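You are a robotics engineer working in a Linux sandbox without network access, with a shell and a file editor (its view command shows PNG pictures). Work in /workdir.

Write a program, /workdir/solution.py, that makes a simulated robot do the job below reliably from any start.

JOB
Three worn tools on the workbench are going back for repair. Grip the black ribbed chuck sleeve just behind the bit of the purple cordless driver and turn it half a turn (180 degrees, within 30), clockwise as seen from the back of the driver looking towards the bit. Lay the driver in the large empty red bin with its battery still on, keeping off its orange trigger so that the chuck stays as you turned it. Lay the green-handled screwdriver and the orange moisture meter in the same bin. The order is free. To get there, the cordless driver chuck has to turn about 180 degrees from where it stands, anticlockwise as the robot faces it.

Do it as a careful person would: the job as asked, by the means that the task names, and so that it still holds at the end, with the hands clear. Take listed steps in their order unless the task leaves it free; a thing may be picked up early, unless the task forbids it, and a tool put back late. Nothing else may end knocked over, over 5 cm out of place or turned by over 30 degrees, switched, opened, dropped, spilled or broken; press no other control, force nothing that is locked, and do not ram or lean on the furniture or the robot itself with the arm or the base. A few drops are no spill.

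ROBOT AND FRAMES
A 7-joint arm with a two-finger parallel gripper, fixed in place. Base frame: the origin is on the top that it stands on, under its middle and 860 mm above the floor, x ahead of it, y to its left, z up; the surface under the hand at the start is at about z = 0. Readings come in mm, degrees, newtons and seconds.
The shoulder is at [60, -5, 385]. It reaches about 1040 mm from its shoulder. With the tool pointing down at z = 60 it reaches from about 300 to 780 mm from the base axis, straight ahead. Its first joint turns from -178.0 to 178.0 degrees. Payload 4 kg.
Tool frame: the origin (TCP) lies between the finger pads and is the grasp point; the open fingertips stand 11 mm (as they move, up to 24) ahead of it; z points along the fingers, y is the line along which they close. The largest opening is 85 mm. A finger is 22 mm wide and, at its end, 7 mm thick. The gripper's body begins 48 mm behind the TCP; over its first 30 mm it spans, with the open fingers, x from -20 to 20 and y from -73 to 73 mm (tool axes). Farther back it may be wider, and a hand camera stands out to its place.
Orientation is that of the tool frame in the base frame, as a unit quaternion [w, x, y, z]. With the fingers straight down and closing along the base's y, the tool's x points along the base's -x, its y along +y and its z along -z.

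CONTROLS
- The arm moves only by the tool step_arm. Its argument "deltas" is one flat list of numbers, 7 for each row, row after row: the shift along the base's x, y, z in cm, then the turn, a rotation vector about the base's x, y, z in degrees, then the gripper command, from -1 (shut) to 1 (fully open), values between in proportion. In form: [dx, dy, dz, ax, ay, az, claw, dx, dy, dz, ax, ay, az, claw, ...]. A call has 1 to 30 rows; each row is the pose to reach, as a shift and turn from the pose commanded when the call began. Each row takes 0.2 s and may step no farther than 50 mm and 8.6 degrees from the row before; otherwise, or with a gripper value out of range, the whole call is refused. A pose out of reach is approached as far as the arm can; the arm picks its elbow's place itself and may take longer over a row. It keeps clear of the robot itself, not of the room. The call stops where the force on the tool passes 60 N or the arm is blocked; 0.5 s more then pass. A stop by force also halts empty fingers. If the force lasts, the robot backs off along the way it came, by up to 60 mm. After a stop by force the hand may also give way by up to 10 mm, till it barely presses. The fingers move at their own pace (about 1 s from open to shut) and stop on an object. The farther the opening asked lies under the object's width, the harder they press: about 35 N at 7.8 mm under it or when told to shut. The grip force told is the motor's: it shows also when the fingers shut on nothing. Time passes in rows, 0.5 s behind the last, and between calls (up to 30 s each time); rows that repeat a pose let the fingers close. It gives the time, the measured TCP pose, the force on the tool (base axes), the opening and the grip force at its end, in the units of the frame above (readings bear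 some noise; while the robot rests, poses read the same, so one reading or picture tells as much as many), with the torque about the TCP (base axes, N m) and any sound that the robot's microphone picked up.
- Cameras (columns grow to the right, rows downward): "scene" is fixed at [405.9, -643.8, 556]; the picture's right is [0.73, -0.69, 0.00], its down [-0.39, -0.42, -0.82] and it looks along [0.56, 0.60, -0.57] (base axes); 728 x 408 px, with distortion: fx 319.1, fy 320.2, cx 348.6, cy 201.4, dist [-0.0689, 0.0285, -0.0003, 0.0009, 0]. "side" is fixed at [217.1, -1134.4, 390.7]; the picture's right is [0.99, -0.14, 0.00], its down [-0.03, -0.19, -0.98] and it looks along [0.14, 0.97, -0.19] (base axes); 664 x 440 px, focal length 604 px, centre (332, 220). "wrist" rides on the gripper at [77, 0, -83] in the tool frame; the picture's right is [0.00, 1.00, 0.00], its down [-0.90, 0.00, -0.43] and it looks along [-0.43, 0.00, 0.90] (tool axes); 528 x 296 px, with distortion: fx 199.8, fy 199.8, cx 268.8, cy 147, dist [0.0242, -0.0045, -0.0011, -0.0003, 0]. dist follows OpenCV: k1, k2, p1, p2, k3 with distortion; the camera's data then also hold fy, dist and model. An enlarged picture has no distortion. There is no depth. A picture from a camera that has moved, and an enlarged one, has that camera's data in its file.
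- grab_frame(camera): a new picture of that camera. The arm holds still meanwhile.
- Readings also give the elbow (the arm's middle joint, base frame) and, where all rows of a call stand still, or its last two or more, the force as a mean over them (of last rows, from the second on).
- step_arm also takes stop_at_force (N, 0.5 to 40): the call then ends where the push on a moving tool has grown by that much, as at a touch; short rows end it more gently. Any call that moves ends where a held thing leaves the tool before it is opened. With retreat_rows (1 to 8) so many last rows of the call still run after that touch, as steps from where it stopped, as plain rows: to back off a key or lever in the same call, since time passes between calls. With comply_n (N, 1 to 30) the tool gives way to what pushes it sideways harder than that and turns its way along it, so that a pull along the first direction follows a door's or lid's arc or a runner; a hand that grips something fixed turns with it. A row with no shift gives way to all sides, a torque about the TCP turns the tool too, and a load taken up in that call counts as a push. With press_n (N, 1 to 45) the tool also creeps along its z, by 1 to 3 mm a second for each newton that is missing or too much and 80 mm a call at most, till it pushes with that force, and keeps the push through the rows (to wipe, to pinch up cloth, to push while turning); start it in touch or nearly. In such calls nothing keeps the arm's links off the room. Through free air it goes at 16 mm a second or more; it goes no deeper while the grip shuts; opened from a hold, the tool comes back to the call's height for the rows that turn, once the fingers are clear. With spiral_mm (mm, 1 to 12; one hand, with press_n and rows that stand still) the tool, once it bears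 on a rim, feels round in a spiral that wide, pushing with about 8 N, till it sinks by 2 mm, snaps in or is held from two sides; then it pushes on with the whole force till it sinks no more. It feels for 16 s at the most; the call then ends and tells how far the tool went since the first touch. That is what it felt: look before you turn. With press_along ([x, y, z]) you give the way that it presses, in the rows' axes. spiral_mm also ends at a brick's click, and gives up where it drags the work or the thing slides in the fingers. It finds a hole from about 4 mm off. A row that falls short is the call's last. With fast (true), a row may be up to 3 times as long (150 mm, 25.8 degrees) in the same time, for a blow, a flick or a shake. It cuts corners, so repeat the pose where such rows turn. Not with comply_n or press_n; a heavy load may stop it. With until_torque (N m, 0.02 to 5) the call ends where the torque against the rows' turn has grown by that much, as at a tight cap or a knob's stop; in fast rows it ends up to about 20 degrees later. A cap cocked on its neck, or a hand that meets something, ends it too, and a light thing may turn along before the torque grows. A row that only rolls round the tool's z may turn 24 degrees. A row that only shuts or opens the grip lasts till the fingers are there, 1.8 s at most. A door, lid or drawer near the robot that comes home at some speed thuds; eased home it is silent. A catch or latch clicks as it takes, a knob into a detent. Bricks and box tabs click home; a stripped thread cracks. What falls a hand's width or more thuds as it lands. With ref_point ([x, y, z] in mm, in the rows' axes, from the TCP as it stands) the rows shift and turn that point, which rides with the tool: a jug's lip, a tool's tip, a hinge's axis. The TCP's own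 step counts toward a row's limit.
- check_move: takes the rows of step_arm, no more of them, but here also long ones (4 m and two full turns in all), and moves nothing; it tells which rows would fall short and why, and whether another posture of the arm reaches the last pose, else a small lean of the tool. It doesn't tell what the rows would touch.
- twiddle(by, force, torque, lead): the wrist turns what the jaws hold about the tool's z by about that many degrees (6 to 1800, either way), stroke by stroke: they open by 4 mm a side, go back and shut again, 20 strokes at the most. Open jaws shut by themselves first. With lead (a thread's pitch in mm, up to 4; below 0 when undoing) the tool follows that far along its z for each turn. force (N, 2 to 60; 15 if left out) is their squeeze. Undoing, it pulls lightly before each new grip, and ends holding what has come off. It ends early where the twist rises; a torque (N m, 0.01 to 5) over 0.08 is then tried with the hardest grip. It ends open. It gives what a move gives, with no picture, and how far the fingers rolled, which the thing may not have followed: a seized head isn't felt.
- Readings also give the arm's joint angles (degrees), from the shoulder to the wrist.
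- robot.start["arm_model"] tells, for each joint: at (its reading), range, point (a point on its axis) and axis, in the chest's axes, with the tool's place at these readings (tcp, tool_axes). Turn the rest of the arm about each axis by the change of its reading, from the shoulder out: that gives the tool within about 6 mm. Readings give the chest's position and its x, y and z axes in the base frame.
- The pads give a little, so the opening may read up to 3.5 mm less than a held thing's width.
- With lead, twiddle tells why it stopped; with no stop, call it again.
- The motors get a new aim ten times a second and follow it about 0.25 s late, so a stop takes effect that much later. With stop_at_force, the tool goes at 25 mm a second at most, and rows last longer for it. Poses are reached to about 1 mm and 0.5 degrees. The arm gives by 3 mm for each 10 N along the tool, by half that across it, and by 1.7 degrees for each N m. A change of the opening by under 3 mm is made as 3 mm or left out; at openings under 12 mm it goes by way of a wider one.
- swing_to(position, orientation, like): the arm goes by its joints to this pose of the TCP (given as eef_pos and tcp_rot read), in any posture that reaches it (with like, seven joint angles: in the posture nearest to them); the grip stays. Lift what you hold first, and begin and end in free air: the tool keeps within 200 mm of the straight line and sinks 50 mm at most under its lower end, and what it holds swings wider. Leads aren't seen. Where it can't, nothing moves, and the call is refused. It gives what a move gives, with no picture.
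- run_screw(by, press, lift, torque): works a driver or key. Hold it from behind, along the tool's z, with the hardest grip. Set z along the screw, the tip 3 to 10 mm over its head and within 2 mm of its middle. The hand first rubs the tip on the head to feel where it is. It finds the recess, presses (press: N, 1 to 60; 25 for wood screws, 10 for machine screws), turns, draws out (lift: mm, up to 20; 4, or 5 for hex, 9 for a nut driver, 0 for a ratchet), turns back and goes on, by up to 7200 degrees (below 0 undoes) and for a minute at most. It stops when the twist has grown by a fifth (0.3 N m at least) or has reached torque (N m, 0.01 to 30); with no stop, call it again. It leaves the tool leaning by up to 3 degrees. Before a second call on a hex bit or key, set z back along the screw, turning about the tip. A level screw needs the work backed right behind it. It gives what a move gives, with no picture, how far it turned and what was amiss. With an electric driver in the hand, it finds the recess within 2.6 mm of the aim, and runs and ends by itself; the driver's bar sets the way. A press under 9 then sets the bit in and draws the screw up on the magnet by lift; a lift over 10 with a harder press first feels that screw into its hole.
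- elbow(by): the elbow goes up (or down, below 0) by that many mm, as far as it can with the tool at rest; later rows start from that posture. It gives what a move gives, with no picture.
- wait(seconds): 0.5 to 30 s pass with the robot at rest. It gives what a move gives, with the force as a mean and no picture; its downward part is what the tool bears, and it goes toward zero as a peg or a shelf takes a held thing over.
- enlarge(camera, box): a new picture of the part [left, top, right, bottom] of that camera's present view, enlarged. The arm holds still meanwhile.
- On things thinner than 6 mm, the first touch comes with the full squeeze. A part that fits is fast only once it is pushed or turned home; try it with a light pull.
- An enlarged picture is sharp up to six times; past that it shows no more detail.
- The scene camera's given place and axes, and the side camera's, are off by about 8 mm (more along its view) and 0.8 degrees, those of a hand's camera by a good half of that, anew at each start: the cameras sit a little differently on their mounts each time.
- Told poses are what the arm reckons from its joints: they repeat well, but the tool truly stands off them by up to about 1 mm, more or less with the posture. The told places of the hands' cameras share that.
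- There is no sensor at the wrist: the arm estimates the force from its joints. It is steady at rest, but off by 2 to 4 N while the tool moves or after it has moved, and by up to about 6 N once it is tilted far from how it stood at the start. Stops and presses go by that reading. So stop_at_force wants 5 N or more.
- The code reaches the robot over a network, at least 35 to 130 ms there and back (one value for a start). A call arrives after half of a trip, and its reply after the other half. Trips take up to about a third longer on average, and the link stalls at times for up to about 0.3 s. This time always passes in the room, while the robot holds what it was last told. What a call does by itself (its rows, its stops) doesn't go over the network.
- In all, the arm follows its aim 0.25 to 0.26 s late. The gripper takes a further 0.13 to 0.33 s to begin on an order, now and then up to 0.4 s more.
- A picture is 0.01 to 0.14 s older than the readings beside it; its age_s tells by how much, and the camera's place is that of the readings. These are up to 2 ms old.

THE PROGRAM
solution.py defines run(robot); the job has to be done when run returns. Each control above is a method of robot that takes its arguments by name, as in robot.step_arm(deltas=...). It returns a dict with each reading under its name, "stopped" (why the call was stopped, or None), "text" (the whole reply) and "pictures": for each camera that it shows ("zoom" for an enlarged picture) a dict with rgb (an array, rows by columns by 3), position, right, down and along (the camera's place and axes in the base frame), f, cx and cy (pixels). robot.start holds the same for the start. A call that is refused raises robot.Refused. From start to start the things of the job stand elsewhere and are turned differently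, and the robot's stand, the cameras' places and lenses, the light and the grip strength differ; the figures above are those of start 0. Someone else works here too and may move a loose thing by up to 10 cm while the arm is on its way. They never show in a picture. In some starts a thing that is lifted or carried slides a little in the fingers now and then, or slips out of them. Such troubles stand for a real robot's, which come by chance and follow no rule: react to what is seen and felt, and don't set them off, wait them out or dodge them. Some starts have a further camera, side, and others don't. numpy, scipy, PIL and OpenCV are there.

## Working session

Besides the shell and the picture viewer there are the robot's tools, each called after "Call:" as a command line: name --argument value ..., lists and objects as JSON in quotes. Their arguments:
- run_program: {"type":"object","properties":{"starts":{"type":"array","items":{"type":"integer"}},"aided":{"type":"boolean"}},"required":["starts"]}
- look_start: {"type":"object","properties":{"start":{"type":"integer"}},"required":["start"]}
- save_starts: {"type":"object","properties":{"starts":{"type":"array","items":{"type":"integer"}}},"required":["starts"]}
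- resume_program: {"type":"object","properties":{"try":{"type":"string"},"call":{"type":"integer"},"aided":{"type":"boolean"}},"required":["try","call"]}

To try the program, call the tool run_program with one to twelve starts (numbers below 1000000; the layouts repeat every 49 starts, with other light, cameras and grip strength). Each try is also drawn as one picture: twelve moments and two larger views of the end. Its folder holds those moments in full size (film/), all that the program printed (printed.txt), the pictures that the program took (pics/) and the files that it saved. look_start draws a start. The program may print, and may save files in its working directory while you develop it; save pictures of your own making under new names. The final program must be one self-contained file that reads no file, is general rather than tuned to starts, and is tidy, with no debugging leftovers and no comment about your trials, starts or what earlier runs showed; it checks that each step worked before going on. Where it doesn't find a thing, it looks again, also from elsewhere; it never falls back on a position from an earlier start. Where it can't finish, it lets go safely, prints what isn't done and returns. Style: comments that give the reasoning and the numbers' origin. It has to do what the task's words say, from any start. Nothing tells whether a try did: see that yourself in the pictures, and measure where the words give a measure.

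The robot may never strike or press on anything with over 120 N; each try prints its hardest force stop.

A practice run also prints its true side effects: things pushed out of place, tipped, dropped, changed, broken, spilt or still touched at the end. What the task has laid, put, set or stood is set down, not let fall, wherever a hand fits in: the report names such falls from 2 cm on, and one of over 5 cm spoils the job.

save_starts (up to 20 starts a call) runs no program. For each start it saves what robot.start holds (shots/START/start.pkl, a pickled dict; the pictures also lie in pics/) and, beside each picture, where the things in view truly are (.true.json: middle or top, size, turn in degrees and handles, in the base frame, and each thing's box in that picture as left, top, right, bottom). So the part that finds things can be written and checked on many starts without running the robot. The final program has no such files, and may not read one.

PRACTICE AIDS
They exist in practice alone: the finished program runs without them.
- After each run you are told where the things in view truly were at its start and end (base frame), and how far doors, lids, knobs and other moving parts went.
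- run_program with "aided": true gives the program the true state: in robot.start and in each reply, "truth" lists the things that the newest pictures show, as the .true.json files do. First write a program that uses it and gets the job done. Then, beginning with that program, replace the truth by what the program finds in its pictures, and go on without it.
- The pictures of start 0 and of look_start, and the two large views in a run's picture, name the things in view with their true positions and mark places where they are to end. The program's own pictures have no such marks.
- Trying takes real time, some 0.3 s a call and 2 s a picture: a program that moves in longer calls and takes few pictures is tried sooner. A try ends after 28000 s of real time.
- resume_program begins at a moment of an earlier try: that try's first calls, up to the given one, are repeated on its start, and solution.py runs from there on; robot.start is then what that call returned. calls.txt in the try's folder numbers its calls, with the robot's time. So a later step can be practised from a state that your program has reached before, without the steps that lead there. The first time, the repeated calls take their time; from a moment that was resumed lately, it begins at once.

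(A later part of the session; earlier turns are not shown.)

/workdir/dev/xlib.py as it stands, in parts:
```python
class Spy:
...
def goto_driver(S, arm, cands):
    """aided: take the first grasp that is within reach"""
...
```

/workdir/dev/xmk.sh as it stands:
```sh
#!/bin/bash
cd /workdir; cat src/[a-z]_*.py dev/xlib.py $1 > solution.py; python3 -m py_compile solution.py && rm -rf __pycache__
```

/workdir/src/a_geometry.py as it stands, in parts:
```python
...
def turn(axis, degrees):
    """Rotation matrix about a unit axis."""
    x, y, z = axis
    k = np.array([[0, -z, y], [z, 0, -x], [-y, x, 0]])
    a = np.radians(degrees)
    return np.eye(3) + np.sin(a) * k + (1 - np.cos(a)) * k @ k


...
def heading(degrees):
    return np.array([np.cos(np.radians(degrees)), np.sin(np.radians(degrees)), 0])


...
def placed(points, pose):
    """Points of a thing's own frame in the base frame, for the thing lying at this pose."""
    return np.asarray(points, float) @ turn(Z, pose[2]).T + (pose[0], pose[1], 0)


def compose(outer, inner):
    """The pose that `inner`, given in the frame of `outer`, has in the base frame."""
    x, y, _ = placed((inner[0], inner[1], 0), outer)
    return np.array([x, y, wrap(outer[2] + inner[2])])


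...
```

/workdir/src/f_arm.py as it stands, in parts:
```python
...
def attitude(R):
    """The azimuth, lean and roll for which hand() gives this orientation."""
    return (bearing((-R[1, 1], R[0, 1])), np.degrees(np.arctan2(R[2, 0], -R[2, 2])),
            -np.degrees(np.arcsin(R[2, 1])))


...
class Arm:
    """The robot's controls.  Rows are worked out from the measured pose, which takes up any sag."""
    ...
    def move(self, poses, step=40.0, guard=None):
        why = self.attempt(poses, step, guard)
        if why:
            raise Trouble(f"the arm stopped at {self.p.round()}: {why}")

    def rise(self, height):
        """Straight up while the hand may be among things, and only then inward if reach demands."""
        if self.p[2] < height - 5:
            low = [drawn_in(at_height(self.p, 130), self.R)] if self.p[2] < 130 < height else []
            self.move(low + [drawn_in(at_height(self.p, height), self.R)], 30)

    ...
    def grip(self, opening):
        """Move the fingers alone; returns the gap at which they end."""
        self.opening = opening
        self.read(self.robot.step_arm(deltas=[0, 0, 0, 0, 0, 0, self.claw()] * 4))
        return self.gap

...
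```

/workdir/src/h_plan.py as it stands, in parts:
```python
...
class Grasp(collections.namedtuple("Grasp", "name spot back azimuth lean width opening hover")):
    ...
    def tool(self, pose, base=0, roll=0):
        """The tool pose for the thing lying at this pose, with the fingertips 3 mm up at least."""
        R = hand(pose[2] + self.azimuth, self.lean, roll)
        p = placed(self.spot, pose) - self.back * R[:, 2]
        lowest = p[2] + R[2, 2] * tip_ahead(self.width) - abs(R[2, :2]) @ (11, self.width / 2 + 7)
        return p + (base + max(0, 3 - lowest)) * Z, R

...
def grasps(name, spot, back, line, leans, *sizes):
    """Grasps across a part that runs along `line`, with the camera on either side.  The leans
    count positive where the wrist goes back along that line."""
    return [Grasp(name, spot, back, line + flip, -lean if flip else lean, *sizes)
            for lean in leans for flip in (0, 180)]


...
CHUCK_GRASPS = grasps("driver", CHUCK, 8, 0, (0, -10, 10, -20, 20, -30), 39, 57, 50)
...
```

Call:
run_program --starts '[0,2,3,4,6,36]' --aided true

```text
start 0: the program ran to its end; ended at 124 s after 32 calls; force stops 0; side effects: pack came off; driver chuck is still touched; picture: runs/020_start0/film.png
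truly, at the start (base frame, mm): cordless driver chuck middle [537.0, 400.0, 34.0], turned to -0.0 degrees (shut 0.0, open 360.0); cross screwdriver middle [290.0, -85.0, 15.0], turned 23.0 degrees; bad parts bin top [772.0, -6.0, 4.0], turned 172.0 degrees; cordless driver middle [635.0, 467.0, 34.0], turned 180.0 degrees; moisture meter middle [608.0, 275.0, 14.0], turned -115.0 degrees; moisture meter power switch middle [571.0, 292.0, 44.0], turned to -0.0 degrees (shut 0.0, open 50.0); pine block middle [190.0, 170.0, 19.0], turned 1.0 degrees; cordless driver direction switch middle [640.0, 354.0, 40.0], turned to 0.0 degrees (shut 0.0, open 50.0); treated block middle [190.0, 280.0, 19.0], turned 1.0 degrees; cordless driver trigger middle [610.0, 449.0, 34.0], slid to -0.0 (shut 0.0, open 8.0); battery pack middle [270.0, 500.0, 84.0], turned 0.0 degrees; black screw middle [820.0, 205.0, 102.0], slid to 0.0 (shut 0.0, open 25.0)
truly, at the end (base frame, mm): cordless driver chuck middle [524.0, 373.0, 34.0], turned to -0.6 degrees (shut 0.0, open 360.0); cross screwdriver middle [290.0, -85.0, 15.0], turned 23.0 degrees; bad parts bin top [772.0, -6.0, 4.0], turned 172.0 degrees; cordless driver middle [621.0, 441.0, 33.0], turned -179.0 degrees; moisture meter middle [608.0, 275.0, 14.0], turned -115.0 degrees; moisture meter power switch middle [571.0, 292.0, 44.0], turned to -0.0 degrees (shut 0.0, open 50.0); cordless driver direction switch middle [627.0, 329.0, 41.0], turned to 0.0 degrees (shut 0.0, open 50.0); battery pack middle [632.0, 577.0, 34.0], turned -180.0 degrees; box of wood screws middle [470.0, 630.0, 30.0], turned -2.0 degrees; battery pack middle [270.0, 500.0, 84.0], turned 0.0 degrees; battery charger cord middle [357.0, 647.0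, 55.0]; treated block middle [190.0, 280.0, 19.0], turned 1.0 degrees; battery charger plug middle [380.0, 680.0, 200.0], turned 0.0 degrees; pine block middle [190.0, 170.0, 19.0], turned 1.0 degrees; label printer text dial middle [875.0, 558.0, 82.0], turned to 0.0 degrees (shut 0.0, open 120.0); label printer cord middle [827.0, 658.0, 57.0]
truly, parts that move: cordless driver chuck turns from 0 (shut) to 360 (open) degrees: -0 at the start, -0.6 to 0.6 on the way, -0.6 at the end; moisture meter power switch turns from 0 (shut) to 50 (open) degrees: -0 at the start, -0 to -0 on the way, -0 at the end; cordless driver direction switch turns from 0 (shut) to 50 (open) degrees: 0 at the start, 0 to 0 on the way, 0 at the end; cordless driver trigger slides from 0 (shut) to 8 (open) mm: -0 at the start, -0 to -0 on the way, -0 at the end; black screw slides from 0 (shut) to 25 (open) mm: 0 at the start, 0 to 0 on the way, 0 at the end; first nail slides from 0 (shut) to 25 (open) mm: 0 at the start, 0 to 0 on the way, 0 at the end; label printer text dial turns from 0 (shut) to 120 (open) degrees: 0 at the start, 0 to 0 on the way, 0 at the end
r 763 lean 0 az 0 gap 37.5 force 35
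    ['heard: pop']
POP at 25 mm/s [ 635.1  459.  -179.4]

start 2: the program ran to its end; ended at 135 s after 32 calls; force stops 0; side effects: pack came off; driver chuck is still touched; picture: runs/020_start2/film.png
truly, at the start (base frame, mm): cordless driver chuck middle [537.0, 400.0, 34.0], turned to -0.0 degrees (shut 0.0, open 360.0); cross screwdriver middle [375.0, 209.0, 15.0], turned -111.0 degrees; bad parts bin top [745.0, -2.0, 4.0], turned 180.0 degrees; cordless driver middle [635.0, 467.0, 34.0], turned 180.0 degrees; moisture meter middle [514.0, 247.0, 14.0], turned 157.0 degrees; parts bin middle [745.0, -2.0, 35.0], turned 180.0 degrees; moisture meter power switch middle [530.0, 284.0, 44.0], turned to -0.0 degrees (shut 0.0, open 50.0); black screw middle [820.0, 205.0, 102.0], slid to 0.0 (shut 0.0, open 25.0)
truly, at the end (base frame, mm): cordless driver chuck middle [524.0, 373.0, 34.0], turned to -0.7 degrees (shut 0.0, open 360.0); cross screwdriver middle [375.0, 209.0, 15.0], turned -111.0 degrees; bad parts bin top [745.0, -2.0, 4.0], turned 180.0 degrees; cordless driver middle [621.0, 442.0, 33.0], turned -179.0 degrees; moisture meter middle [514.0, 247.0, 14.0], turned 157.0 degrees; moisture meter power switch middle [530.0, 284.0, 44.0], turned to -0.0 degrees (shut 0.0, open 50.0); cordless driver direction switch middle [627.0, 329.0, 41.0], turned to 0.0 degrees (shut 0.0, open 50.0); battery pack middle [638.0, 584.0, 34.0], turned 179.0 degrees; box of wood screws middle [470.0, 630.0, 30.0], turned -2.0 degrees; battery pack middle [270.0, 500.0, 84.0], turned 0.0 degrees; battery charger cord middle [357.0, 647.0, 55.0]; first nail middle [830.0, 275.0, 102.0], slid to 0.0 (shut 0.0, open 25.0);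 black screw middle [820.0, 205.0, 102.0], slid to 0.0 (shut 0.0, open 25.0); treated block middle [190.0, 280.0, 19.0], turned 1.0 degrees; battery charger plug middle [380.0, 680.0, 200.0], turned 0.0 degrees; pine block middle [190.0, 170.0, 19.0], turned 1.0 degrees
truly, parts that move: cordless driver chuck turns from 0 (shut) to 360 (open) degrees: -0 at the start, -0.8 to 0.3 on the way, -0.7 at the end; moisture meter power switch turns from 0 (shut) to 50 (open) degrees: -0 at the start, -0 to -0 on the way, -0 at the end; black screw slides from 0 (shut) to 25 (open) mm: 0 at the start, 0 to 0 on the way, 0 at the end; cordless driver trigger slides from 0 (shut) to 8 (open) mm: -0 at the start, -0 to -0 on the way, -0 at the end; cordless driver direction switch turns from 0 (shut) to 50 (open) degrees: 0 at the start, 0 to 0 on the way, 0 at the end; first nail slides from 0 (shut) to 25 (open) mm: 0 at the start, 0 to 0 on the way, 0 at the end; label printer text dial turns from 0 (shut) to 120 (open) degrees: 0 at the start, 0 to 0 on the way, 0 at the end
r 763 lean 0 az 0 gap 38.0 force 28
    ['heard: pop']
POP at 25 mm/s [ 635.1  459.  -179.4]

start 3: the program ran to its end; ended at 122 s after 30 calls; force stops 0; side effects: pack came off; driver chuck is still touched; picture: runs/020_start3/film.png
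truly, at the start (base frame, mm): cordless driver chuck middle [132.0, 698.0, 34.0], turned to -0.0 degrees (shut 0.0, open 360.0); cross screwdriver middle [197.0, 218.0, 15.0], turned 40.0 degrees; bad parts bin top [520.0, 520.0, 4.0], turned -142.0 degrees; cordless driver middle [154.0, 815.0, 34.0], turned -135.0 degrees; moisture meter middle [315.0, 409.0, 14.0], turned 52.0 degrees; moisture meter power switch middle [347.0, 384.0, 44.0], turned to -0.0 degrees (shut 0.0, open 50.0)
truly, at the end (base frame, mm): cordless driver chuck middle [141.0, 670.0, 33.0], turned to -0.5 degrees (shut 0.0, open 360.0); cross screwdriver middle [197.0, 218.0, 15.0], turned 40.0 degrees; bad parts bin top [520.0, 520.0, 4.0], turned -142.0 degrees; cordless driver middle [162.0, 787.0, 33.0], turned -134.0 degrees; moisture meter middle [315.0, 409.0, 14.0], turned 52.0 degrees; cordless driver direction switch middle [246.0, 712.0, 41.0], turned to 0.0 degrees (shut 0.0, open 50.0); battery pack middle [72.0, 897.0, 34.0], turned -136.0 degrees; box of wood screws middle [-78.0, 813.0, 30.0], turned 43.0 degrees; battery pack middle [-127.0, 580.0, 84.0], turned 45.0 degrees; battery charger cord middle [-170.0, 745.0, 55.0]; first nail middle [428.0, 817.0, 102.0], slid to 0.0 (shut 0.0, open 25.0); black screw middle [470.0, 760.0, 102.0], slid to 0.0 (shut 0.0, open 25.0); treated block middle [-28.0, 368.0, 19.0], turned 46.0 degrees; moisture meter power switch middle [347.0, 384.0, 44.0], turned to -0.0 degrees (shut 0.0, open 50.0); battery charger plug middle [-177.0, 785.0, 200.0], turned 45.0 degrees; pine block middle [49.0, 290.0, 19.0], turned 46.0 degrees
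truly, parts that move: cordless driver chuck turns from 0 (shut) to 360 (open) degrees: -0 at the start, -0.5 to 0.5 on the way, -0.5 at the end; moisture meter power switch turns from 0 (shut) to 50 (open) degrees: -0 at the start, -0 to -0 on the way, -0 at the end; cordless driver direction switch turns from 0 (shut) to 50 (open) degrees: 0 at the start, 0 to 0 on the way, 0 at the end; first nail slides from 0 (shut) to 25 (open) mm: 0 at the start, 0 to 0 on the way, 0 at the end; black screw slides from 0 (shut) to 25 (open) mm: 0 at the start, 0 to 0 on the way, 0 at the end; label printer text dial turns from 0 (shut) to 120 (open) degrees: 0 at the start, 0 to 0 on the way, 0 at the end; second nail slides from 0 (shut) to 25 (open) mm: 0 at the start, 0 to 0 on the way, 0 at the end; cordless driver trigger slides from 0 (shut) to 8 (open) mm: -0 at the start, -0 to -0 on the way, -0 at the end
r 842 lean 0 az 0 gap 37.4 force 25
    ['heard: pop']
POP at 15 mm/s [ 158.1  809.2 -134.2]

start 4: the program ran to its end; ended at 94 s after 19 calls; force stops 0; side effects: pack came off; driver chuck is still touched; picture: runs/020_start4/film.png
truly, at the start (base frame, mm): cordless driver chuck middle [637.0, 400.0, 34.0], turned to -0.0 degrees (shut 0.0, open 360.0); cross screwdriver middle [590.0, 11.0, 15.0], turned 76.0 degrees; bad parts bin top [892.0, 0.0, 4.0], turned 74.0 degrees; cordless driver middle [735.0, 467.0, 34.0], turned 180.0 degrees; moisture meter middle [555.0, 208.0, 14.0], turned -140.0 degrees
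truly, at the end (base frame, mm): cordless driver chuck middle [624.0, 374.0, 33.0], turned to -0.6 degrees (shut 0.0, open 360.0); cross screwdriver middle [590.0, 11.0, 15.0], turned 76.0 degrees; bad parts bin top [892.0, 0.0, 4.0], turned 74.0 degrees; cordless driver middle [722.0, 442.0, 33.0], turned -179.0 degrees; moisture meter middle [555.0, 208.0, 14.0], turned -140.0 degrees; cordless driver direction switch middle [728.0, 329.0, 41.0], turned to 0.0 degrees (shut 0.0, open 50.0); moisture meter power switch middle [529.0, 239.0, 44.0], turned to -0.0 degrees (shut 0.0, open 50.0); battery pack middle [738.0, 583.0, 34.0], turned 179.0 degrees; box of wood screws middle [570.0, 630.0, 30.0], turned -2.0 degrees; battery pack middle [370.0, 500.0, 84.0], turned 0.0 degrees; battery charger cord middle [457.0, 647.0, 55.0]; first nail middle [930.0, 275.0, 102.0], slid to 0.0 (shut 0.0, open 25.0); black screw middle [920.0, 205.0, 102.0], slid to 0.0 (shut 0.0, open 25.0); treated block middle [290.0, 280.0, 19.0], turned 1.0 degrees; battery charger plug middle [480.0, 680.0, 200.0], turned 0.0 degrees; pine block middle [290.0, 170.0, 19.0], turned 1.0 degrees
truly, parts that move: cordless driver chuck turns from 0 (shut) to 360 (open) degrees: -0 at the start, -0.6 to 0.3 on the way, -0.6 at the end; cordless driver direction switch turns from 0 (shut) to 50 (open) degrees: 0 at the start, 0 to 0 on the way, 0 at the end; cordless driver trigger slides from 0 (shut) to 8 (open) mm: -0 at the start, -0 to -0 on the way, -0 at the end; moisture meter power switch turns from 0 (shut) to 50 (open) degrees: -0 at the start, -0 to -0 on the way, -0 at the end; first nail slides from 0 (shut) to 25 (open) mm: 0 at the start, 0 to 0 on the way, 0 at the end;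 black screw slides from 0 (shut) to 25 (open) mm: 0 at the start, 0 to 0 on the way, 0 at the end; label printer text dial turns from 0 (shut) to 120 (open) degrees: 0 at the start, 0 to 0 on the way, 0 at the end
r 843 lean 0 az 0 gap 38.0 force 33
    ['heard: pop']
POP at 7.5 mm/s [ 735.1  460.  -179.4]

start 6: the program ran to its end; ended at 123 s after 31 calls; force stops 0; side effects: pack came off; driver chuck is still touched; picture: runs/020_start6/film.png
truly, at the start (base frame, mm): cordless driver chuck middle [537.0, 400.0, 34.0], turned to -0.0 degrees (shut 0.0, open 360.0); cross screwdriver middle [448.0, 108.0, 15.0], turned 124.0 degrees; bad parts bin top [711.0, -24.0, 4.0], turned 2.0 degrees; cordless driver middle [635.0, 467.0, 34.0], turned 180.0 degrees; moisture meter middle [405.0, 365.0, 14.0], turned 158.0 degrees; pine block middle [190.0, 170.0, 19.0], turned 1.0 degrees; moisture meter power switch middle [420.0, 403.0, 44.0], turned to -0.0 degrees (shut 0.0, open 50.0); parts bin middle [711.0, -24.0, 35.0], turned 2.0 degrees; cordless driver direction switch middle [640.0, 354.0, 40.0], turned to 0.0 degrees (shut 0.0, open 50.0)
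truly, at the end (base frame, mm): cordless driver chuck middle [524.0, 374.0, 33.0], turned to -0.9 degrees (shut 0.0, open 360.0); cross screwdriver middle [448.0, 108.0, 15.0], turned 124.0 degrees; bad parts bin top [711.0, -24.0, 4.0], turned 2.0 degrees; cordless driver middle [622.0, 442.0, 33.0], turned -180.0 degrees; moisture meter middle [405.0, 365.0, 14.0], turned 158.0 degrees; cordless driver trigger middle [597.0, 424.0, 33.0], slid to -0.0 (shut 0.0, open 8.0); cordless driver direction switch middle [627.0, 330.0, 41.0], turned to 0.0 degrees (shut 0.0, open 50.0); moisture meter power switch middle [420.0, 403.0, 44.0], turned to -0.0 degrees (shut 0.0, open 50.0); battery pack middle [637.0, 583.0, 34.0], turned 180.0 degrees; box of wood screws middle [470.0, 630.0, 30.0], turned -2.0 degrees; battery pack middle [270.0, 500.0, 84.0], turned 0.0 degrees; battery charger cord middle [357.0, 647.0, 55.0]; first nail middle [830.0, 275.0, 102.0], slid to 0.0 (shut 0.0, open 25.0); black screw middle [820.0, 205.0, 102.0], slid to 0.0 (shut 0.0, open 25.0); treated block middle [190.0, 280.0, 19.0], turned 1.0 degrees; battery charger plug middle [380.0, 680.0, 200.0], turned 0.0 degrees
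truly, parts that move: cordless driver chuck turns from 0 (shut) to 360 (open) degrees: -0 at the start, -0.9 to 0.1 on the way, -0.9 at the end; moisture meter power switch turns from 0 (shut) to 50 (open) degrees: -0 at the start, -0 to -0 on the way, -0 at the end; cordless driver direction switch turns from 0 (shut) to 50 (open) degrees: 0 at the start, 0 to 0 on the way, 0 at the end; cordless driver trigger slides from 0 (shut) to 8 (open) mm: -0 at the start, -0 to -0 on the way, -0 at the end; first nail slides from 0 (shut) to 25 (open) mm: 0 at the start, 0 to 0 on the way, 0 at the end; black screw slides from 0 (shut) to 25 (open) mm: 0 at the start, 0 to 0 on the way, 0 at the end; label printer text dial turns from 0 (shut) to 120 (open) degrees: 0 at the start, 0 to 0 on the way, 0 at the end
r 763 lean 0 az 0 gap 37.6 force 41
    ['heard: pop']
POP at 25 mm/s [ 635.1  460.  -179.4]

start 36: the program ran to its end; ended at 115 s after 28 calls; force stops 0; side effects: pack came off; driver chuck is still touched; picture: runs/020_start36/film.png
truly, at the start (base frame, mm): cordless driver chuck middle [537.0, 400.0, 34.0], turned to -0.0 degrees (shut 0.0, open 360.0); cross screwdriver middle [282.0, -44.0, 15.0], turned 126.0 degrees; bad parts bin top [779.0, -18.0, 4.0], turned -7.0 degrees; cordless driver middle [635.0, 467.0, 34.0], turned 180.0 degrees; moisture meter middle [540.0, 157.0, 14.0], turned -174.0 degrees; moisture meter power switch middle [535.0, 198.0, 44.0], turned to -0.0 degrees (shut 0.0, open 50.0); black screw middle [820.0, 205.0, 102.0], slid to 0.0 (shut 0.0, open 25.0); parts bin middle [779.0, -18.0, 35.0], turned -7.0 degrees; cordless driver direction switch middle [640.0, 354.0, 40.0], turned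 to 0.0 degrees (shut 0.0, open 50.0); first nail middle [830.0, 275.0, 102.0], slid to 0.0 (shut 0.0, open 25.0); brass screw middle [880.0, 205.0, 102.0], slid to 0.0 (shut 0.0, open 25.0)
truly, at the end (base frame, mm): cordless driver chuck middle [525.0, 374.0, 34.0], turned to -0.7 degrees (shut 0.0, open 360.0); cross screwdriver middle [282.0, -44.0, 15.0], turned 126.0 degrees; bad parts bin top [779.0, -18.0, 4.0], turned -7.0 degrees; cordless driver middle [622.0, 442.0, 33.0], turned -179.0 degrees; moisture meter middle [540.0, 157.0, 14.0], turned -174.0 degrees; cordless driver trigger middle [597.0, 424.0, 33.0], slid to -0.0 (shut 0.0, open 8.0); cordless driver direction switch middle [628.0, 329.0, 41.0], turned to 0.0 degrees (shut 0.0, open 50.0); moisture meter power switch middle [535.0, 198.0, 44.0], turned to -0.0 degrees (shut 0.0, open 50.0); battery pack middle [633.0, 579.0, 34.0], turned -180.0 degrees; box of wood screws middle [470.0, 630.0, 30.0], turned -2.0 degrees; battery pack middle [270.0, 500.0, 84.0], turned 0.0 degrees; battery charger cord middle [357.0, 647.0, 55.0]; first nail middle [830.0, 275.0, 102.0], slid to 0.0 (shut 0.0, open 25.0); black screw middle [820.0, 205.0, 102.0], slid to 0.0 (shut 0.0, open 25.0); treated block middle [190.0, 280.0, 19.0], turned 1.0 degrees; battery charger plug middle [380.0, 680.0, 200.0], turned 0.0 degrees
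truly, parts that move: cordless driver chuck turns from 0 (shut) to 360 (open) degrees: -0 at the start, -0.7 to 0.4 on the way, -0.7 at the end; moisture meter power switch turns from 0 (shut) to 50 (open) degrees: -0 at the start, -0 to -0 on the way, -0 at the end; black screw slides from 0 (shut) to 25 (open) mm: 0 at the start, 0 to 0 on the way, 0 at the end; cordless driver direction switch turns from 0 (shut) to 50 (open) degrees: 0 at the start, 0 to 0 on the way, 0 at the end; first nail slides from 0 (shut) to 25 (open) mm: 0 at the start, 0 to 0 on the way, 0 at the end; brass screw slides from 0 (shut) to 25 (open) mm: 0 at the start, 0 to 0 on the way, 0 at the end; cordless driver trigger slides from 0 (shut) to 8 (open) mm: -0 at the start, -0 to -0 on the way, -0 at the end; label printer text dial turns from 0 (shut) to 120 (open) degrees: 0 at the start, 0 to 0 on the way, 0 at the end
r 763 lean 0 az 0 gap 37.9 force 28
    ['heard: pop']
POP at 15 mm/s [ 636.1  460.  -179.4]
```

```bash
cd /workdir && cat > dev/x1.py <<'EOF'

def run(robot):
    S = Spy(robot); arm = Arm(S)
    RING = grasps("driver", (82, 85, 34), 5, 0, (0, -10, 10, -20, 20, -30), 52, 74, 55)
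    g, pose = goto_driver(S, arm, RING)
    def tilted(pose, a):
        about, middle = turn(heading(pose[2]), -a), placed((0, 103, 0), pose)
        p, R = g.tool(pose)
        return middle + about @ (p - middle), about @ R
    def say(tag):
        c = S.T['cordless driver chuck']; r = S.last
        print(tag, r['eef_pos'], np.array(attitude(arm.R)), 'F', r['wrist_force'], 'M', r['moment'], r['finger_gap'], 'pack', S.T['battery pack']['centre'], 'chuck', c['centre'], c['now'], S.T['cordless driver']['tilt'], S.pose())
    say('shut')
    for a in (3, 6, 9, 12):
        arm.move([tilted(pose, a)], 3); say(a)
    S.wait(seconds=3); say('wait')
    for step in (2, 5, 5, 10, 20):
        for end in (compose(pose, (14, 30, 0)), pose):
            arm.move([tilted(end, 12)], step)
        say(('drag', step))
        if S.pop: return
    arm.move([tilted(pose, 0)], 3); say('down'); arm.grip(74); say('open'); arm.rise(200)
EOF
dev/xmk.sh dev/x1.py
```

```text
(no output)
```

Call:
run_program --starts '[3]' --aided true

```text
start 3: the program ran to its end; ended at 39 s after 16 calls; force stops 0; side effects: driver is still touched; picture: runs/021_start3/film.png
truly, at the start (base frame, mm): cordless driver chuck middle [132.0, 698.0, 34.0], turned to -0.0 degrees (shut 0.0, open 360.0); cross screwdriver middle [197.0, 218.0, 15.0], turned 40.0 degrees; bad parts bin top [520.0, 520.0, 4.0], turned -142.0 degrees; cordless driver middle [154.0, 815.0, 34.0], turned -135.0 degrees; moisture meter middle [315.0, 409.0, 14.0], turned 52.0 degrees; moisture meter power switch middle [347.0, 384.0, 44.0], turned to -0.0 degrees (shut 0.0, open 50.0)
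truly, at the end (base frame, mm): cordless driver chuck middle [138.0, 693.0, 34.0], turned to 0.0 degrees (shut 0.0, open 360.0); cross screwdriver middle [197.0, 218.0, 15.0], turned 40.0 degrees; bad parts bin top [520.0, 520.0, 4.0], turned -142.0 degrees; cordless driver middle [160.0, 809.0, 34.0], turned -135.0 degrees; moisture meter middle [315.0, 409.0, 14.0], turned 52.0 degrees; cordless driver trigger middle [155.0, 779.0, 34.0], slid to -0.0 (shut 0.0, open 8.0); cordless driver direction switch middle [243.0, 733.0, 40.0], turned to 0.0 degrees (shut 0.0, open 50.0); battery pack middle [77.0, 900.0, 34.0], turned -135.0 degrees; box of wood screws middle [-78.0, 813.0, 30.0], turned 43.0 degrees; first nail middle [428.0, 817.0, 102.0], slid to 0.0 (shut 0.0, open 25.0); battery pack middle [-127.0, 580.0, 84.0], turned 45.0 degrees; black screw middle [470.0, 760.0, 102.0], slid to 0.0 (shut 0.0, open 25.0); battery charger cord middle [-170.0, 745.0, 55.0]; label printer text dial middle [259.0, 1049.0, 82.0], turned to 0.0 degrees (shut 0.0, open 120.0); second nail middle [484.0, 873.0, 102.0], slid to 0.0 (shut 0.0, open 25.0); brass screw middle [513.0, 803.0, 102.0], slid to 0.0 (shut 0.0, open 25.0)
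truly, parts that move: cordless driver chuck turns from 0 (shut) to 360 (open) degrees: -0 at the start, -0 to -0 on the way, 0 at the end; moisture meter power switch turns from 0 (shut) to 50 (open) degrees: -0 at the start, -0 to -0 on the way, -0 at the end; cordless driver direction switch turns from 0 (shut) to 50 (open) degrees: 0 at the start, 0 to 0 on the way, 0 at the end; first nail slides from 0 (shut) to 25 (open) mm: 0 at the start, 0 to 0 on the way, 0 at the end; black screw slides from 0 (shut) to 25 (open) mm: 0 at the start, 0 to 0 on the way, 0 at the end; label printer text dial turns from 0 (shut) to 120 (open) degrees: 0 at the start, 0 to 0 on the way, 0 at the end; second nail slides from 0 (shut) to 25 (open) mm: 0 at the start, 0 to 0 on the way, 0 at the end; cordless driver trigger slides from 0 (shut) to 8 (open) mm: -0 at the start, -0 to -0 on the way, -0 at the end
r 842 lean -10 az 0 gap 51.9 force 25
shut [152.3, 718.0, 38.7] [-135.2   -9.8    0.2] F [0.7, -2.3, 1.0] M [0.33, 0.43, 0.42] 51.9 pack [71.0, 905.0, 34.0] chuck [132.0, 698.0, 34.0] -0.0 90 [ 150.9  837.1 -135. ]
3 [152.9, 716.5, 38.1] [-134.6  -10.3   -1.4] F [-1.7, 2.2, -0.5] M [-0.75, -0.59, 0.26] 51.9 pack [70.0, 902.0, 34.0] chuck [132.0, 697.0, 33.0] -0.0 90 [ 151.   836.2 -134.6]
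6 [154.5, 714.5, 39.1] [-134.8   -9.6   -5.8] F [-3.2, 1.2, -4.1] M [-0.82, -0.55, 0.34] 53.4 pack [71.0, 900.0, 34.0] chuck [134.0, 695.0, 34.0] -0.0 90 [ 151.1  834.2 -134.2]
9 [157.5, 713.7, 40.0] [-135.    -9.7   -9.3] F [-2.1, 0.6, -5.7] M [-0.82, -0.48, 0.45] 54.2 pack [74.0, 900.0, 34.0] chuck [136.0, 694.0, 34.0] -0.0 90 [ 154.   834.2 -134.6]
12 [159.4, 713.4, 42.2] [-135.1  -10.   -12.3] F [-1.1, -1.6, -9.1] M [-0.49, -0.3, 0.34] 55.4 pack [76.0, 900.0, 34.0] chuck [138.0, 694.0, 35.0] -0.0 90 [ 156.   833.2 -134.6]
wait [159.5, 713.9, 43.1] [-135.1  -10.   -12.3] F [-0.4, -1.0, -8.3] M [-0.4, -0.2, -0.2] 55.4 pack [77.0, 901.0, 35.0] chuck [138.0, 695.0, 36.0] -0.0 90 [ 156.9  834.1 -135. ]
('drag', 2) [159.1, 711.0, 42.2] [-135.7   -9.7  -12.5] F [1.3, -3.3, -7.1] M [0.22, 0.12, -0.02] 55.4 pack [79.0, 900.0, 34.0] chuck [137.0, 693.0, 34.0] -0.0 90 [ 157.7  832.  -135.8]
    ['heard: pop']
('drag', 5) [159.2, 711.1, 42.2] [-135.5   -9.7  -11.6] F [1.0, -3.4, -3.2] M [0.11, -0.1, -0.06] 55.4 pack [77.0, 900.0, 34.0] chuck [138.0, 693.0, 34.0] 0.0 90 [ 157.8  832.  -135.4]
```

```bash
cd /workdir; ls -ld --time-style=full-iso runs/01[2-9]* runs/02* | awk '{print $7,$9}'; cat > dev/x1.py <<'EOF'

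def run(robot):
    S = Spy(robot); arm = Arm(S)
    g, pose = goto_driver(S, arm, CHUCK_GRASPS)
    d = heading(pose[2] + 65); count = 0
    def go(step, n): S.step_arm(deltas=np.ravel([[*(d * step * i / 10), 0, 0, 0, -1] for i in range(1, n + 1)]).tolist())
    for step, passes in ((0.6, 8), (1.0, 8), (1.5, 8)):
        for k in range(passes):
            for j in range(3):
                go(step, int(round(12 / step))); count += 1
                if S.pop: print('POP at', step * 5, 'mm/s, pass', k, j, S.pose()); return
            go(-36 / 8, 8)
            if S.pop: print('POP going back', step * 5, 'mm/s, pass', k, S.pose()); return
    print('no pop', S.pose())
EOF
dev/xmk.sh dev/x1.py
```

```text
22:27:03.173871927 runs/012_start0
22:54:06.189931247 runs/013_start0
22:58:02.569939886 runs/014_start0
22:59:48.065943742 runs/015_start0
23:03:55.869952799 runs/016_start0
23:07:35.137960813 runs/017_start0
23:12:51.145972363 runs/018_start0
23:16:17.853979918 runs/019_start0
23:24:13.457997301 runs/020_start0
23:24:28.501997851 runs/020_start2
23:23:46.561996318 runs/020_start3
23:23:23.229995465 runs/020_start36
23:22:28.421993462 runs/020_start4
23:23:51.009996481 runs/020_start6
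23:26:45.862002871 runs/021_start3
```

Call:
run_program --starts '[4,3,8,11]' --aided true

```text
start 4: the program ran to its end; ended at 245 s after 73 calls; force stops 0; side effects: pack came off; driver chuck is still touched; picture: runs/022_start4/film.png
truly, at the start (base frame, mm): cordless driver chuck middle [637.0, 400.0, 34.0], turned to -0.0 degrees (shut 0.0, open 360.0); cross screwdriver middle [590.0, 11.0, 15.0], turned 76.0 degrees; bad parts bin top [892.0, 0.0, 4.0], turned 74.0 degrees; cordless driver middle [735.0, 467.0, 34.0], turned 180.0 degrees; moisture meter middle [555.0, 208.0, 14.0], turned -140.0 degrees
truly, at the end (base frame, mm): cordless driver chuck middle [621.0, 366.0, 33.0], turned to -0.5 degrees (shut 0.0, open 360.0); cross screwdriver middle [590.0, 11.0, 15.0], turned 76.0 degrees; bad parts bin top [892.0, 0.0, 4.0], turned 74.0 degrees; cordless driver middle [718.0, 435.0, 33.0], turned -179.0 degrees; moisture meter middle [555.0, 208.0, 14.0], turned -140.0 degrees; cordless driver direction switch middle [724.0, 322.0, 41.0], turned to 0.0 degrees (shut 0.0, open 50.0); moisture meter power switch middle [529.0, 239.0, 44.0], turned to -0.0 degrees (shut 0.0, open 50.0); battery pack middle [727.0, 570.0, 34.0], turned -180.0 degrees; box of wood screws middle [570.0, 630.0, 30.0], turned -2.0 degrees; battery pack middle [370.0, 500.0, 84.0], turned 0.0 degrees; battery charger cord middle [457.0, 647.0, 55.0]; first nail middle [930.0, 275.0, 102.0], slid to 0.0 (shut 0.0, open 25.0); black screw middle [920.0, 205.0, 102.0], slid to 0.0 (shut 0.0, open 25.0); treated block middle [290.0, 280.0, 19.0], turned 1.0 degrees; battery charger plug middle [480.0, 680.0, 200.0], turned 0.0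 degrees; pine block middle [290.0, 170.0, 19.0], turned 1.0 degrees
truly, parts that move: cordless driver chuck turns from 0 (shut) to 360 (open) degrees: -0 at the start, -0.6 to 0.4 on the way, -0.5 at the end; cordless driver direction switch turns from 0 (shut) to 50 (open) degrees: 0 at the start, 0 to 0 on the way, 0 at the end; cordless driver trigger slides from 0 (shut) to 8 (open) mm: -0 at the start, -0 to -0 on the way, -0 at the end; moisture meter power switch turns from 0 (shut) to 50 (open) degrees: -0 at the start, -0 to -0 on the way, -0 at the end; first nail slides from 0 (shut) to 25 (open) mm: 0 at the start, 0 to 0 on the way, 0 at the end; black screw slides from 0 (shut) to 25 (open) mm: 0 at the start, 0 to 0 on the way, 0 at the end; label printer text dial turns from 0 (shut) to 120 (open) degrees: 0 at the start, 0 to 0 on the way, 0 at the end
r 843 lean 0 az 0 gap 38.0 force 34
    ['heard: pop']
POP at 7.5 mm/s, pass 0 2 [ 732.1  452.  -179.4]

start 3: the program ran to its end; ended at 184 s after 53 calls; force stops 0; side effects: pack came off; driver chuck is still touched; picture: runs/022_start3/film.png
truly, at the start (base frame, mm): cordless driver chuck middle [132.0, 698.0, 34.0], turned to -0.0 degrees (shut 0.0, open 360.0); cross screwdriver middle [197.0, 218.0, 15.0], turned 40.0 degrees; bad parts bin top [520.0, 520.0, 4.0], turned -142.0 degrees; cordless driver middle [154.0, 815.0, 34.0], turned -135.0 degrees; moisture meter middle [315.0, 409.0, 14.0], turned 52.0 degrees; moisture meter power switch middle [347.0, 384.0, 44.0], turned to -0.0 degrees (shut 0.0, open 50.0)
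truly, at the end (base frame, mm): cordless driver chuck middle [140.0, 676.0, 33.0], turned to -0.4 degrees (shut 0.0, open 360.0); cross screwdriver middle [197.0, 218.0, 15.0], turned 40.0 degrees; bad parts bin top [520.0, 520.0, 4.0], turned -142.0 degrees; cordless driver middle [161.0, 793.0, 33.0], turned -134.0 degrees; moisture meter middle [315.0, 409.0, 14.0], turned 52.0 degrees; cordless driver direction switch middle [245.0, 718.0, 41.0], turned to 0.0 degrees (shut 0.0, open 50.0); battery pack middle [73.0, 893.0, 34.0], turned -135.0 degrees; box of wood screws middle [-78.0, 813.0, 30.0], turned 43.0 degrees; battery pack middle [-127.0, 580.0, 84.0], turned 45.0 degrees; battery charger cord middle [-170.0, 745.0, 55.0]; first nail middle [428.0, 817.0, 102.0], slid to 0.0 (shut 0.0, open 25.0); black screw middle [470.0, 760.0, 102.0], slid to 0.0 (shut 0.0, open 25.0); treated block middle [-28.0, 368.0, 19.0], turned 46.0 degrees; moisture meter power switch middle [347.0, 384.0, 44.0], turned to -0.0 degrees (shut 0.0, open 50.0); battery charger plug middle [-177.0, 785.0, 200.0], turned 45.0 degrees; label printer text dial middle [259.0, 1049.0, 82.0], turned to 0.0 degrees (shut 0.0, open 120.0)
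truly, parts that move: cordless driver chuck turns from 0 (shut) to 360 (open) degrees: -0 at the start, -0.5 to 0.4 on the way, -0.4 at the end; moisture meter power switch turns from 0 (shut) to 50 (open) degrees: -0 at the start, -0 to -0 on the way, -0 at the end; cordless driver direction switch turns from 0 (shut) to 50 (open) degrees: 0 at the start, 0 to 0 on the way, 0 at the end; first nail slides from 0 (shut) to 25 (open) mm: 0 at the start, 0 to 0 on the way, 0 at the end; black screw slides from 0 (shut) to 25 (open) mm: 0 at the start, 0 to 0 on the way, 0 at the end; label printer text dial turns from 0 (shut) to 120 (open) degrees: 0 at the start, 0 to 0 on the way, 0 at the end; second nail slides from 0 (shut) to 25 (open) mm: 0 at the start, 0 to 0 on the way, 0 at the end; cordless driver trigger slides from 0 (shut) to 8 (open) mm: -0 at the start, -0 to -0 on the way, -0 at the end
r 842 lean 0 az 0 gap 37.8 force 25
    ['heard: pop']
POP at 5.0 mm/s, pass 3 1 [ 157.1  815.2 -134.2]

start 8: the program ran to its end; ended at 311 s after 103 calls; force stops 0; side effects: driver chuck is still touched; picture: runs/022_start8/film.png
truly, at the start (base frame, mm): cordless driver chuck middle [587.0, 400.0, 34.0], turned to -0.0 degrees (shut 0.0, open 360.0); cross screwdriver middle [503.0, 29.0, 15.0], turned -157.0 degrees; bad parts bin top [817.0, -15.0, 4.0], turned 179.0 degrees; cordless driver middle [685.0, 467.0, 34.0], turned 180.0 degrees; moisture meter middle [546.0, 283.0, 14.0], turned -92.0 degrees
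truly, at the end (base frame, mm): cordless driver chuck middle [584.0, 394.0, 34.0], turned to 0.4 degrees (shut 0.0, open 360.0); cross screwdriver middle [503.0, 29.0, 15.0], turned -157.0 degrees; bad parts bin top [817.0, -15.0, 4.0], turned 179.0 degrees; cordless driver middle [682.0, 462.0, 34.0], turned -180.0 degrees; moisture meter middle [546.0, 283.0, 14.0], turned -92.0 degrees; cordless driver trigger middle [657.0, 443.0, 34.0], slid to -0.0 (shut 0.0, open 8.0); cordless driver direction switch middle [687.0, 349.0, 40.0], turned to 0.0 degrees (shut 0.0, open 50.0); moisture meter power switch middle [505.0, 284.0, 44.0], turned to -0.0 degrees (shut 0.0, open 50.0); battery pack middle [687.0, 583.0, 34.0], turned -180.0 degrees; box of wood screws middle [520.0, 630.0, 30.0], turned -2.0 degrees; battery pack middle [320.0, 500.0, 84.0], turned 0.0 degrees; first nail middle [880.0, 275.0, 102.0], slid to 0.0 (shut 0.0, open 25.0); black screw middle [870.0, 205.0, 102.0], slid to 0.0 (shut 0.0, open 25.0); treated block middle [240.0, 280.0, 19.0], turned 1.0 degrees; label printer text dial middle [925.0, 558.0, 82.0], turned to 0.0 degrees (shut 0.0, open 120.0); label printer cord middle [878.0, 658.0, 57.0]
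truly, parts that move: cordless driver chuck turns from 0 (shut) to 360 (open) degrees: -0 at the start, -0.1 to 0.6 on the way, 0.4 at the end; cordless driver trigger slides from 0 (shut) to 8 (open) mm: -0 at the start, -0 to -0 on the way, -0 at the end; cordless driver direction switch turns from 0 (shut) to 50 (open) degrees: 0 at the start, 0 to 0 on the way, 0 at the end; moisture meter power switch turns from 0 (shut) to 50 (open) degrees: -0 at the start, -0 to -0 on the way, -0 at the end; first nail slides from 0 (shut) to 25 (open) mm: 0 at the start, 0 to 0 on the way, 0 at the end; black screw slides from 0 (shut) to 25 (open) mm: 0 at the start, 0 to 0 on the way, 0 at the end; label printer text dial turns from 0 (shut) to 120 (open) degrees: 0 at the start, 0 to 0 on the way, 0 at the end; second nail slides from 0 (shut) to 25 (open) mm: 0 at the start, 0 to 0 on the way, 0 at the end
r 802 lean 0 az 0 gap 38.1 force 33
no pop [ 696.  479. -180.]

start 11: the program ran to its end; ended at 292 s after 93 calls; force stops 0; side effects: pack came off; driver chuck is still touched; picture: runs/022_start11/film.png
truly, at the start (base frame, mm): cordless driver chuck middle [637.0, 400.0, 34.0], turned to -0.0 degrees (shut 0.0, open 360.0); cross screwdriver middle [410.0, -84.0, 15.0], turned 10.0 degrees; bad parts bin top [835.0, -32.0, 4.0], turned 89.0 degrees; cordless driver middle [735.0, 467.0, 34.0], turned 180.0 degrees; moisture meter middle [500.0, 307.0, 14.0], turned -150.0 degrees
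truly, at the end (base frame, mm): cordless driver chuck middle [626.0, 377.0, 33.0], turned to -0.7 degrees (shut 0.0, open 360.0); cross screwdriver middle [410.0, -84.0, 15.0], turned 10.0 degrees; bad parts bin top [835.0, -32.0, 4.0], turned 89.0 degrees; cordless driver middle [723.0, 446.0, 33.0], turned -179.0 degrees; moisture meter middle [500.0, 307.0, 14.0], turned -150.0 degrees; cordless driver trigger middle [698.0, 427.0, 33.0], slid to -0.0 (shut 0.0, open 8.0); cordless driver direction switch middle [729.0, 333.0, 41.0], turned to 0.0 degrees (shut 0.0, open 50.0); moisture meter power switch middle [480.0, 343.0, 44.0], turned to -0.0 degrees (shut 0.0, open 50.0); battery pack middle [732.0, 578.0, 34.0], turned -180.0 degrees; box of wood screws middle [570.0, 630.0, 30.0], turned -2.0 degrees; battery pack middle [370.0, 500.0, 84.0], turned 0.0 degrees; battery charger cord middle [457.0, 647.0, 55.0]; first nail middle [930.0, 275.0, 102.0], slid to 0.0 (shut 0.0, open 25.0); black screw middle [920.0, 205.0, 102.0], slid to 0.0 (shut 0.0, open 25.0); treated block middle [290.0, 280.0, 19.0], turned 1.0 degrees; battery charger plug middle [480.0, 680.0, 200.0], turned 0.0 degrees
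truly, parts that move: cordless driver chuck turns from 0 (shut) to 360 (open) degrees: -0 at the start, -0.7 to 0.3 on the way, -0.7 at the end; moisture meter power switch turns from 0 (shut) to 50 (open) degrees: -0 at the start, -0 to -0 on the way, -0 at the end; cordless driver direction switch turns from 0 (shut) to 50 (open) degrees: 0 at the start, 0 to 0 on the way, 0 at the end; cordless driver trigger slides from 0 (shut) to 8 (open) mm: -0 at the start, -0 to -0 on the way, -0 at the end; first nail slides from 0 (shut) to 25 (open) mm: 0 at the start, 0 to 0 on the way, 0 at the end; black screw slides from 0 (shut) to 25 (open) mm: 0 at the start, 0 to 0 on the way, 0 at the end; label printer text dial turns from 0 (shut) to 120 (open) degrees: 0 at the start, 0 to 0 on the way, 0 at the end
r 843 lean 0 az 0 gap 37.6 force 38
    ['heard: pop']
POP at 7.5 mm/s, pass 5 1 [ 737.1  463.  -179.4]
```

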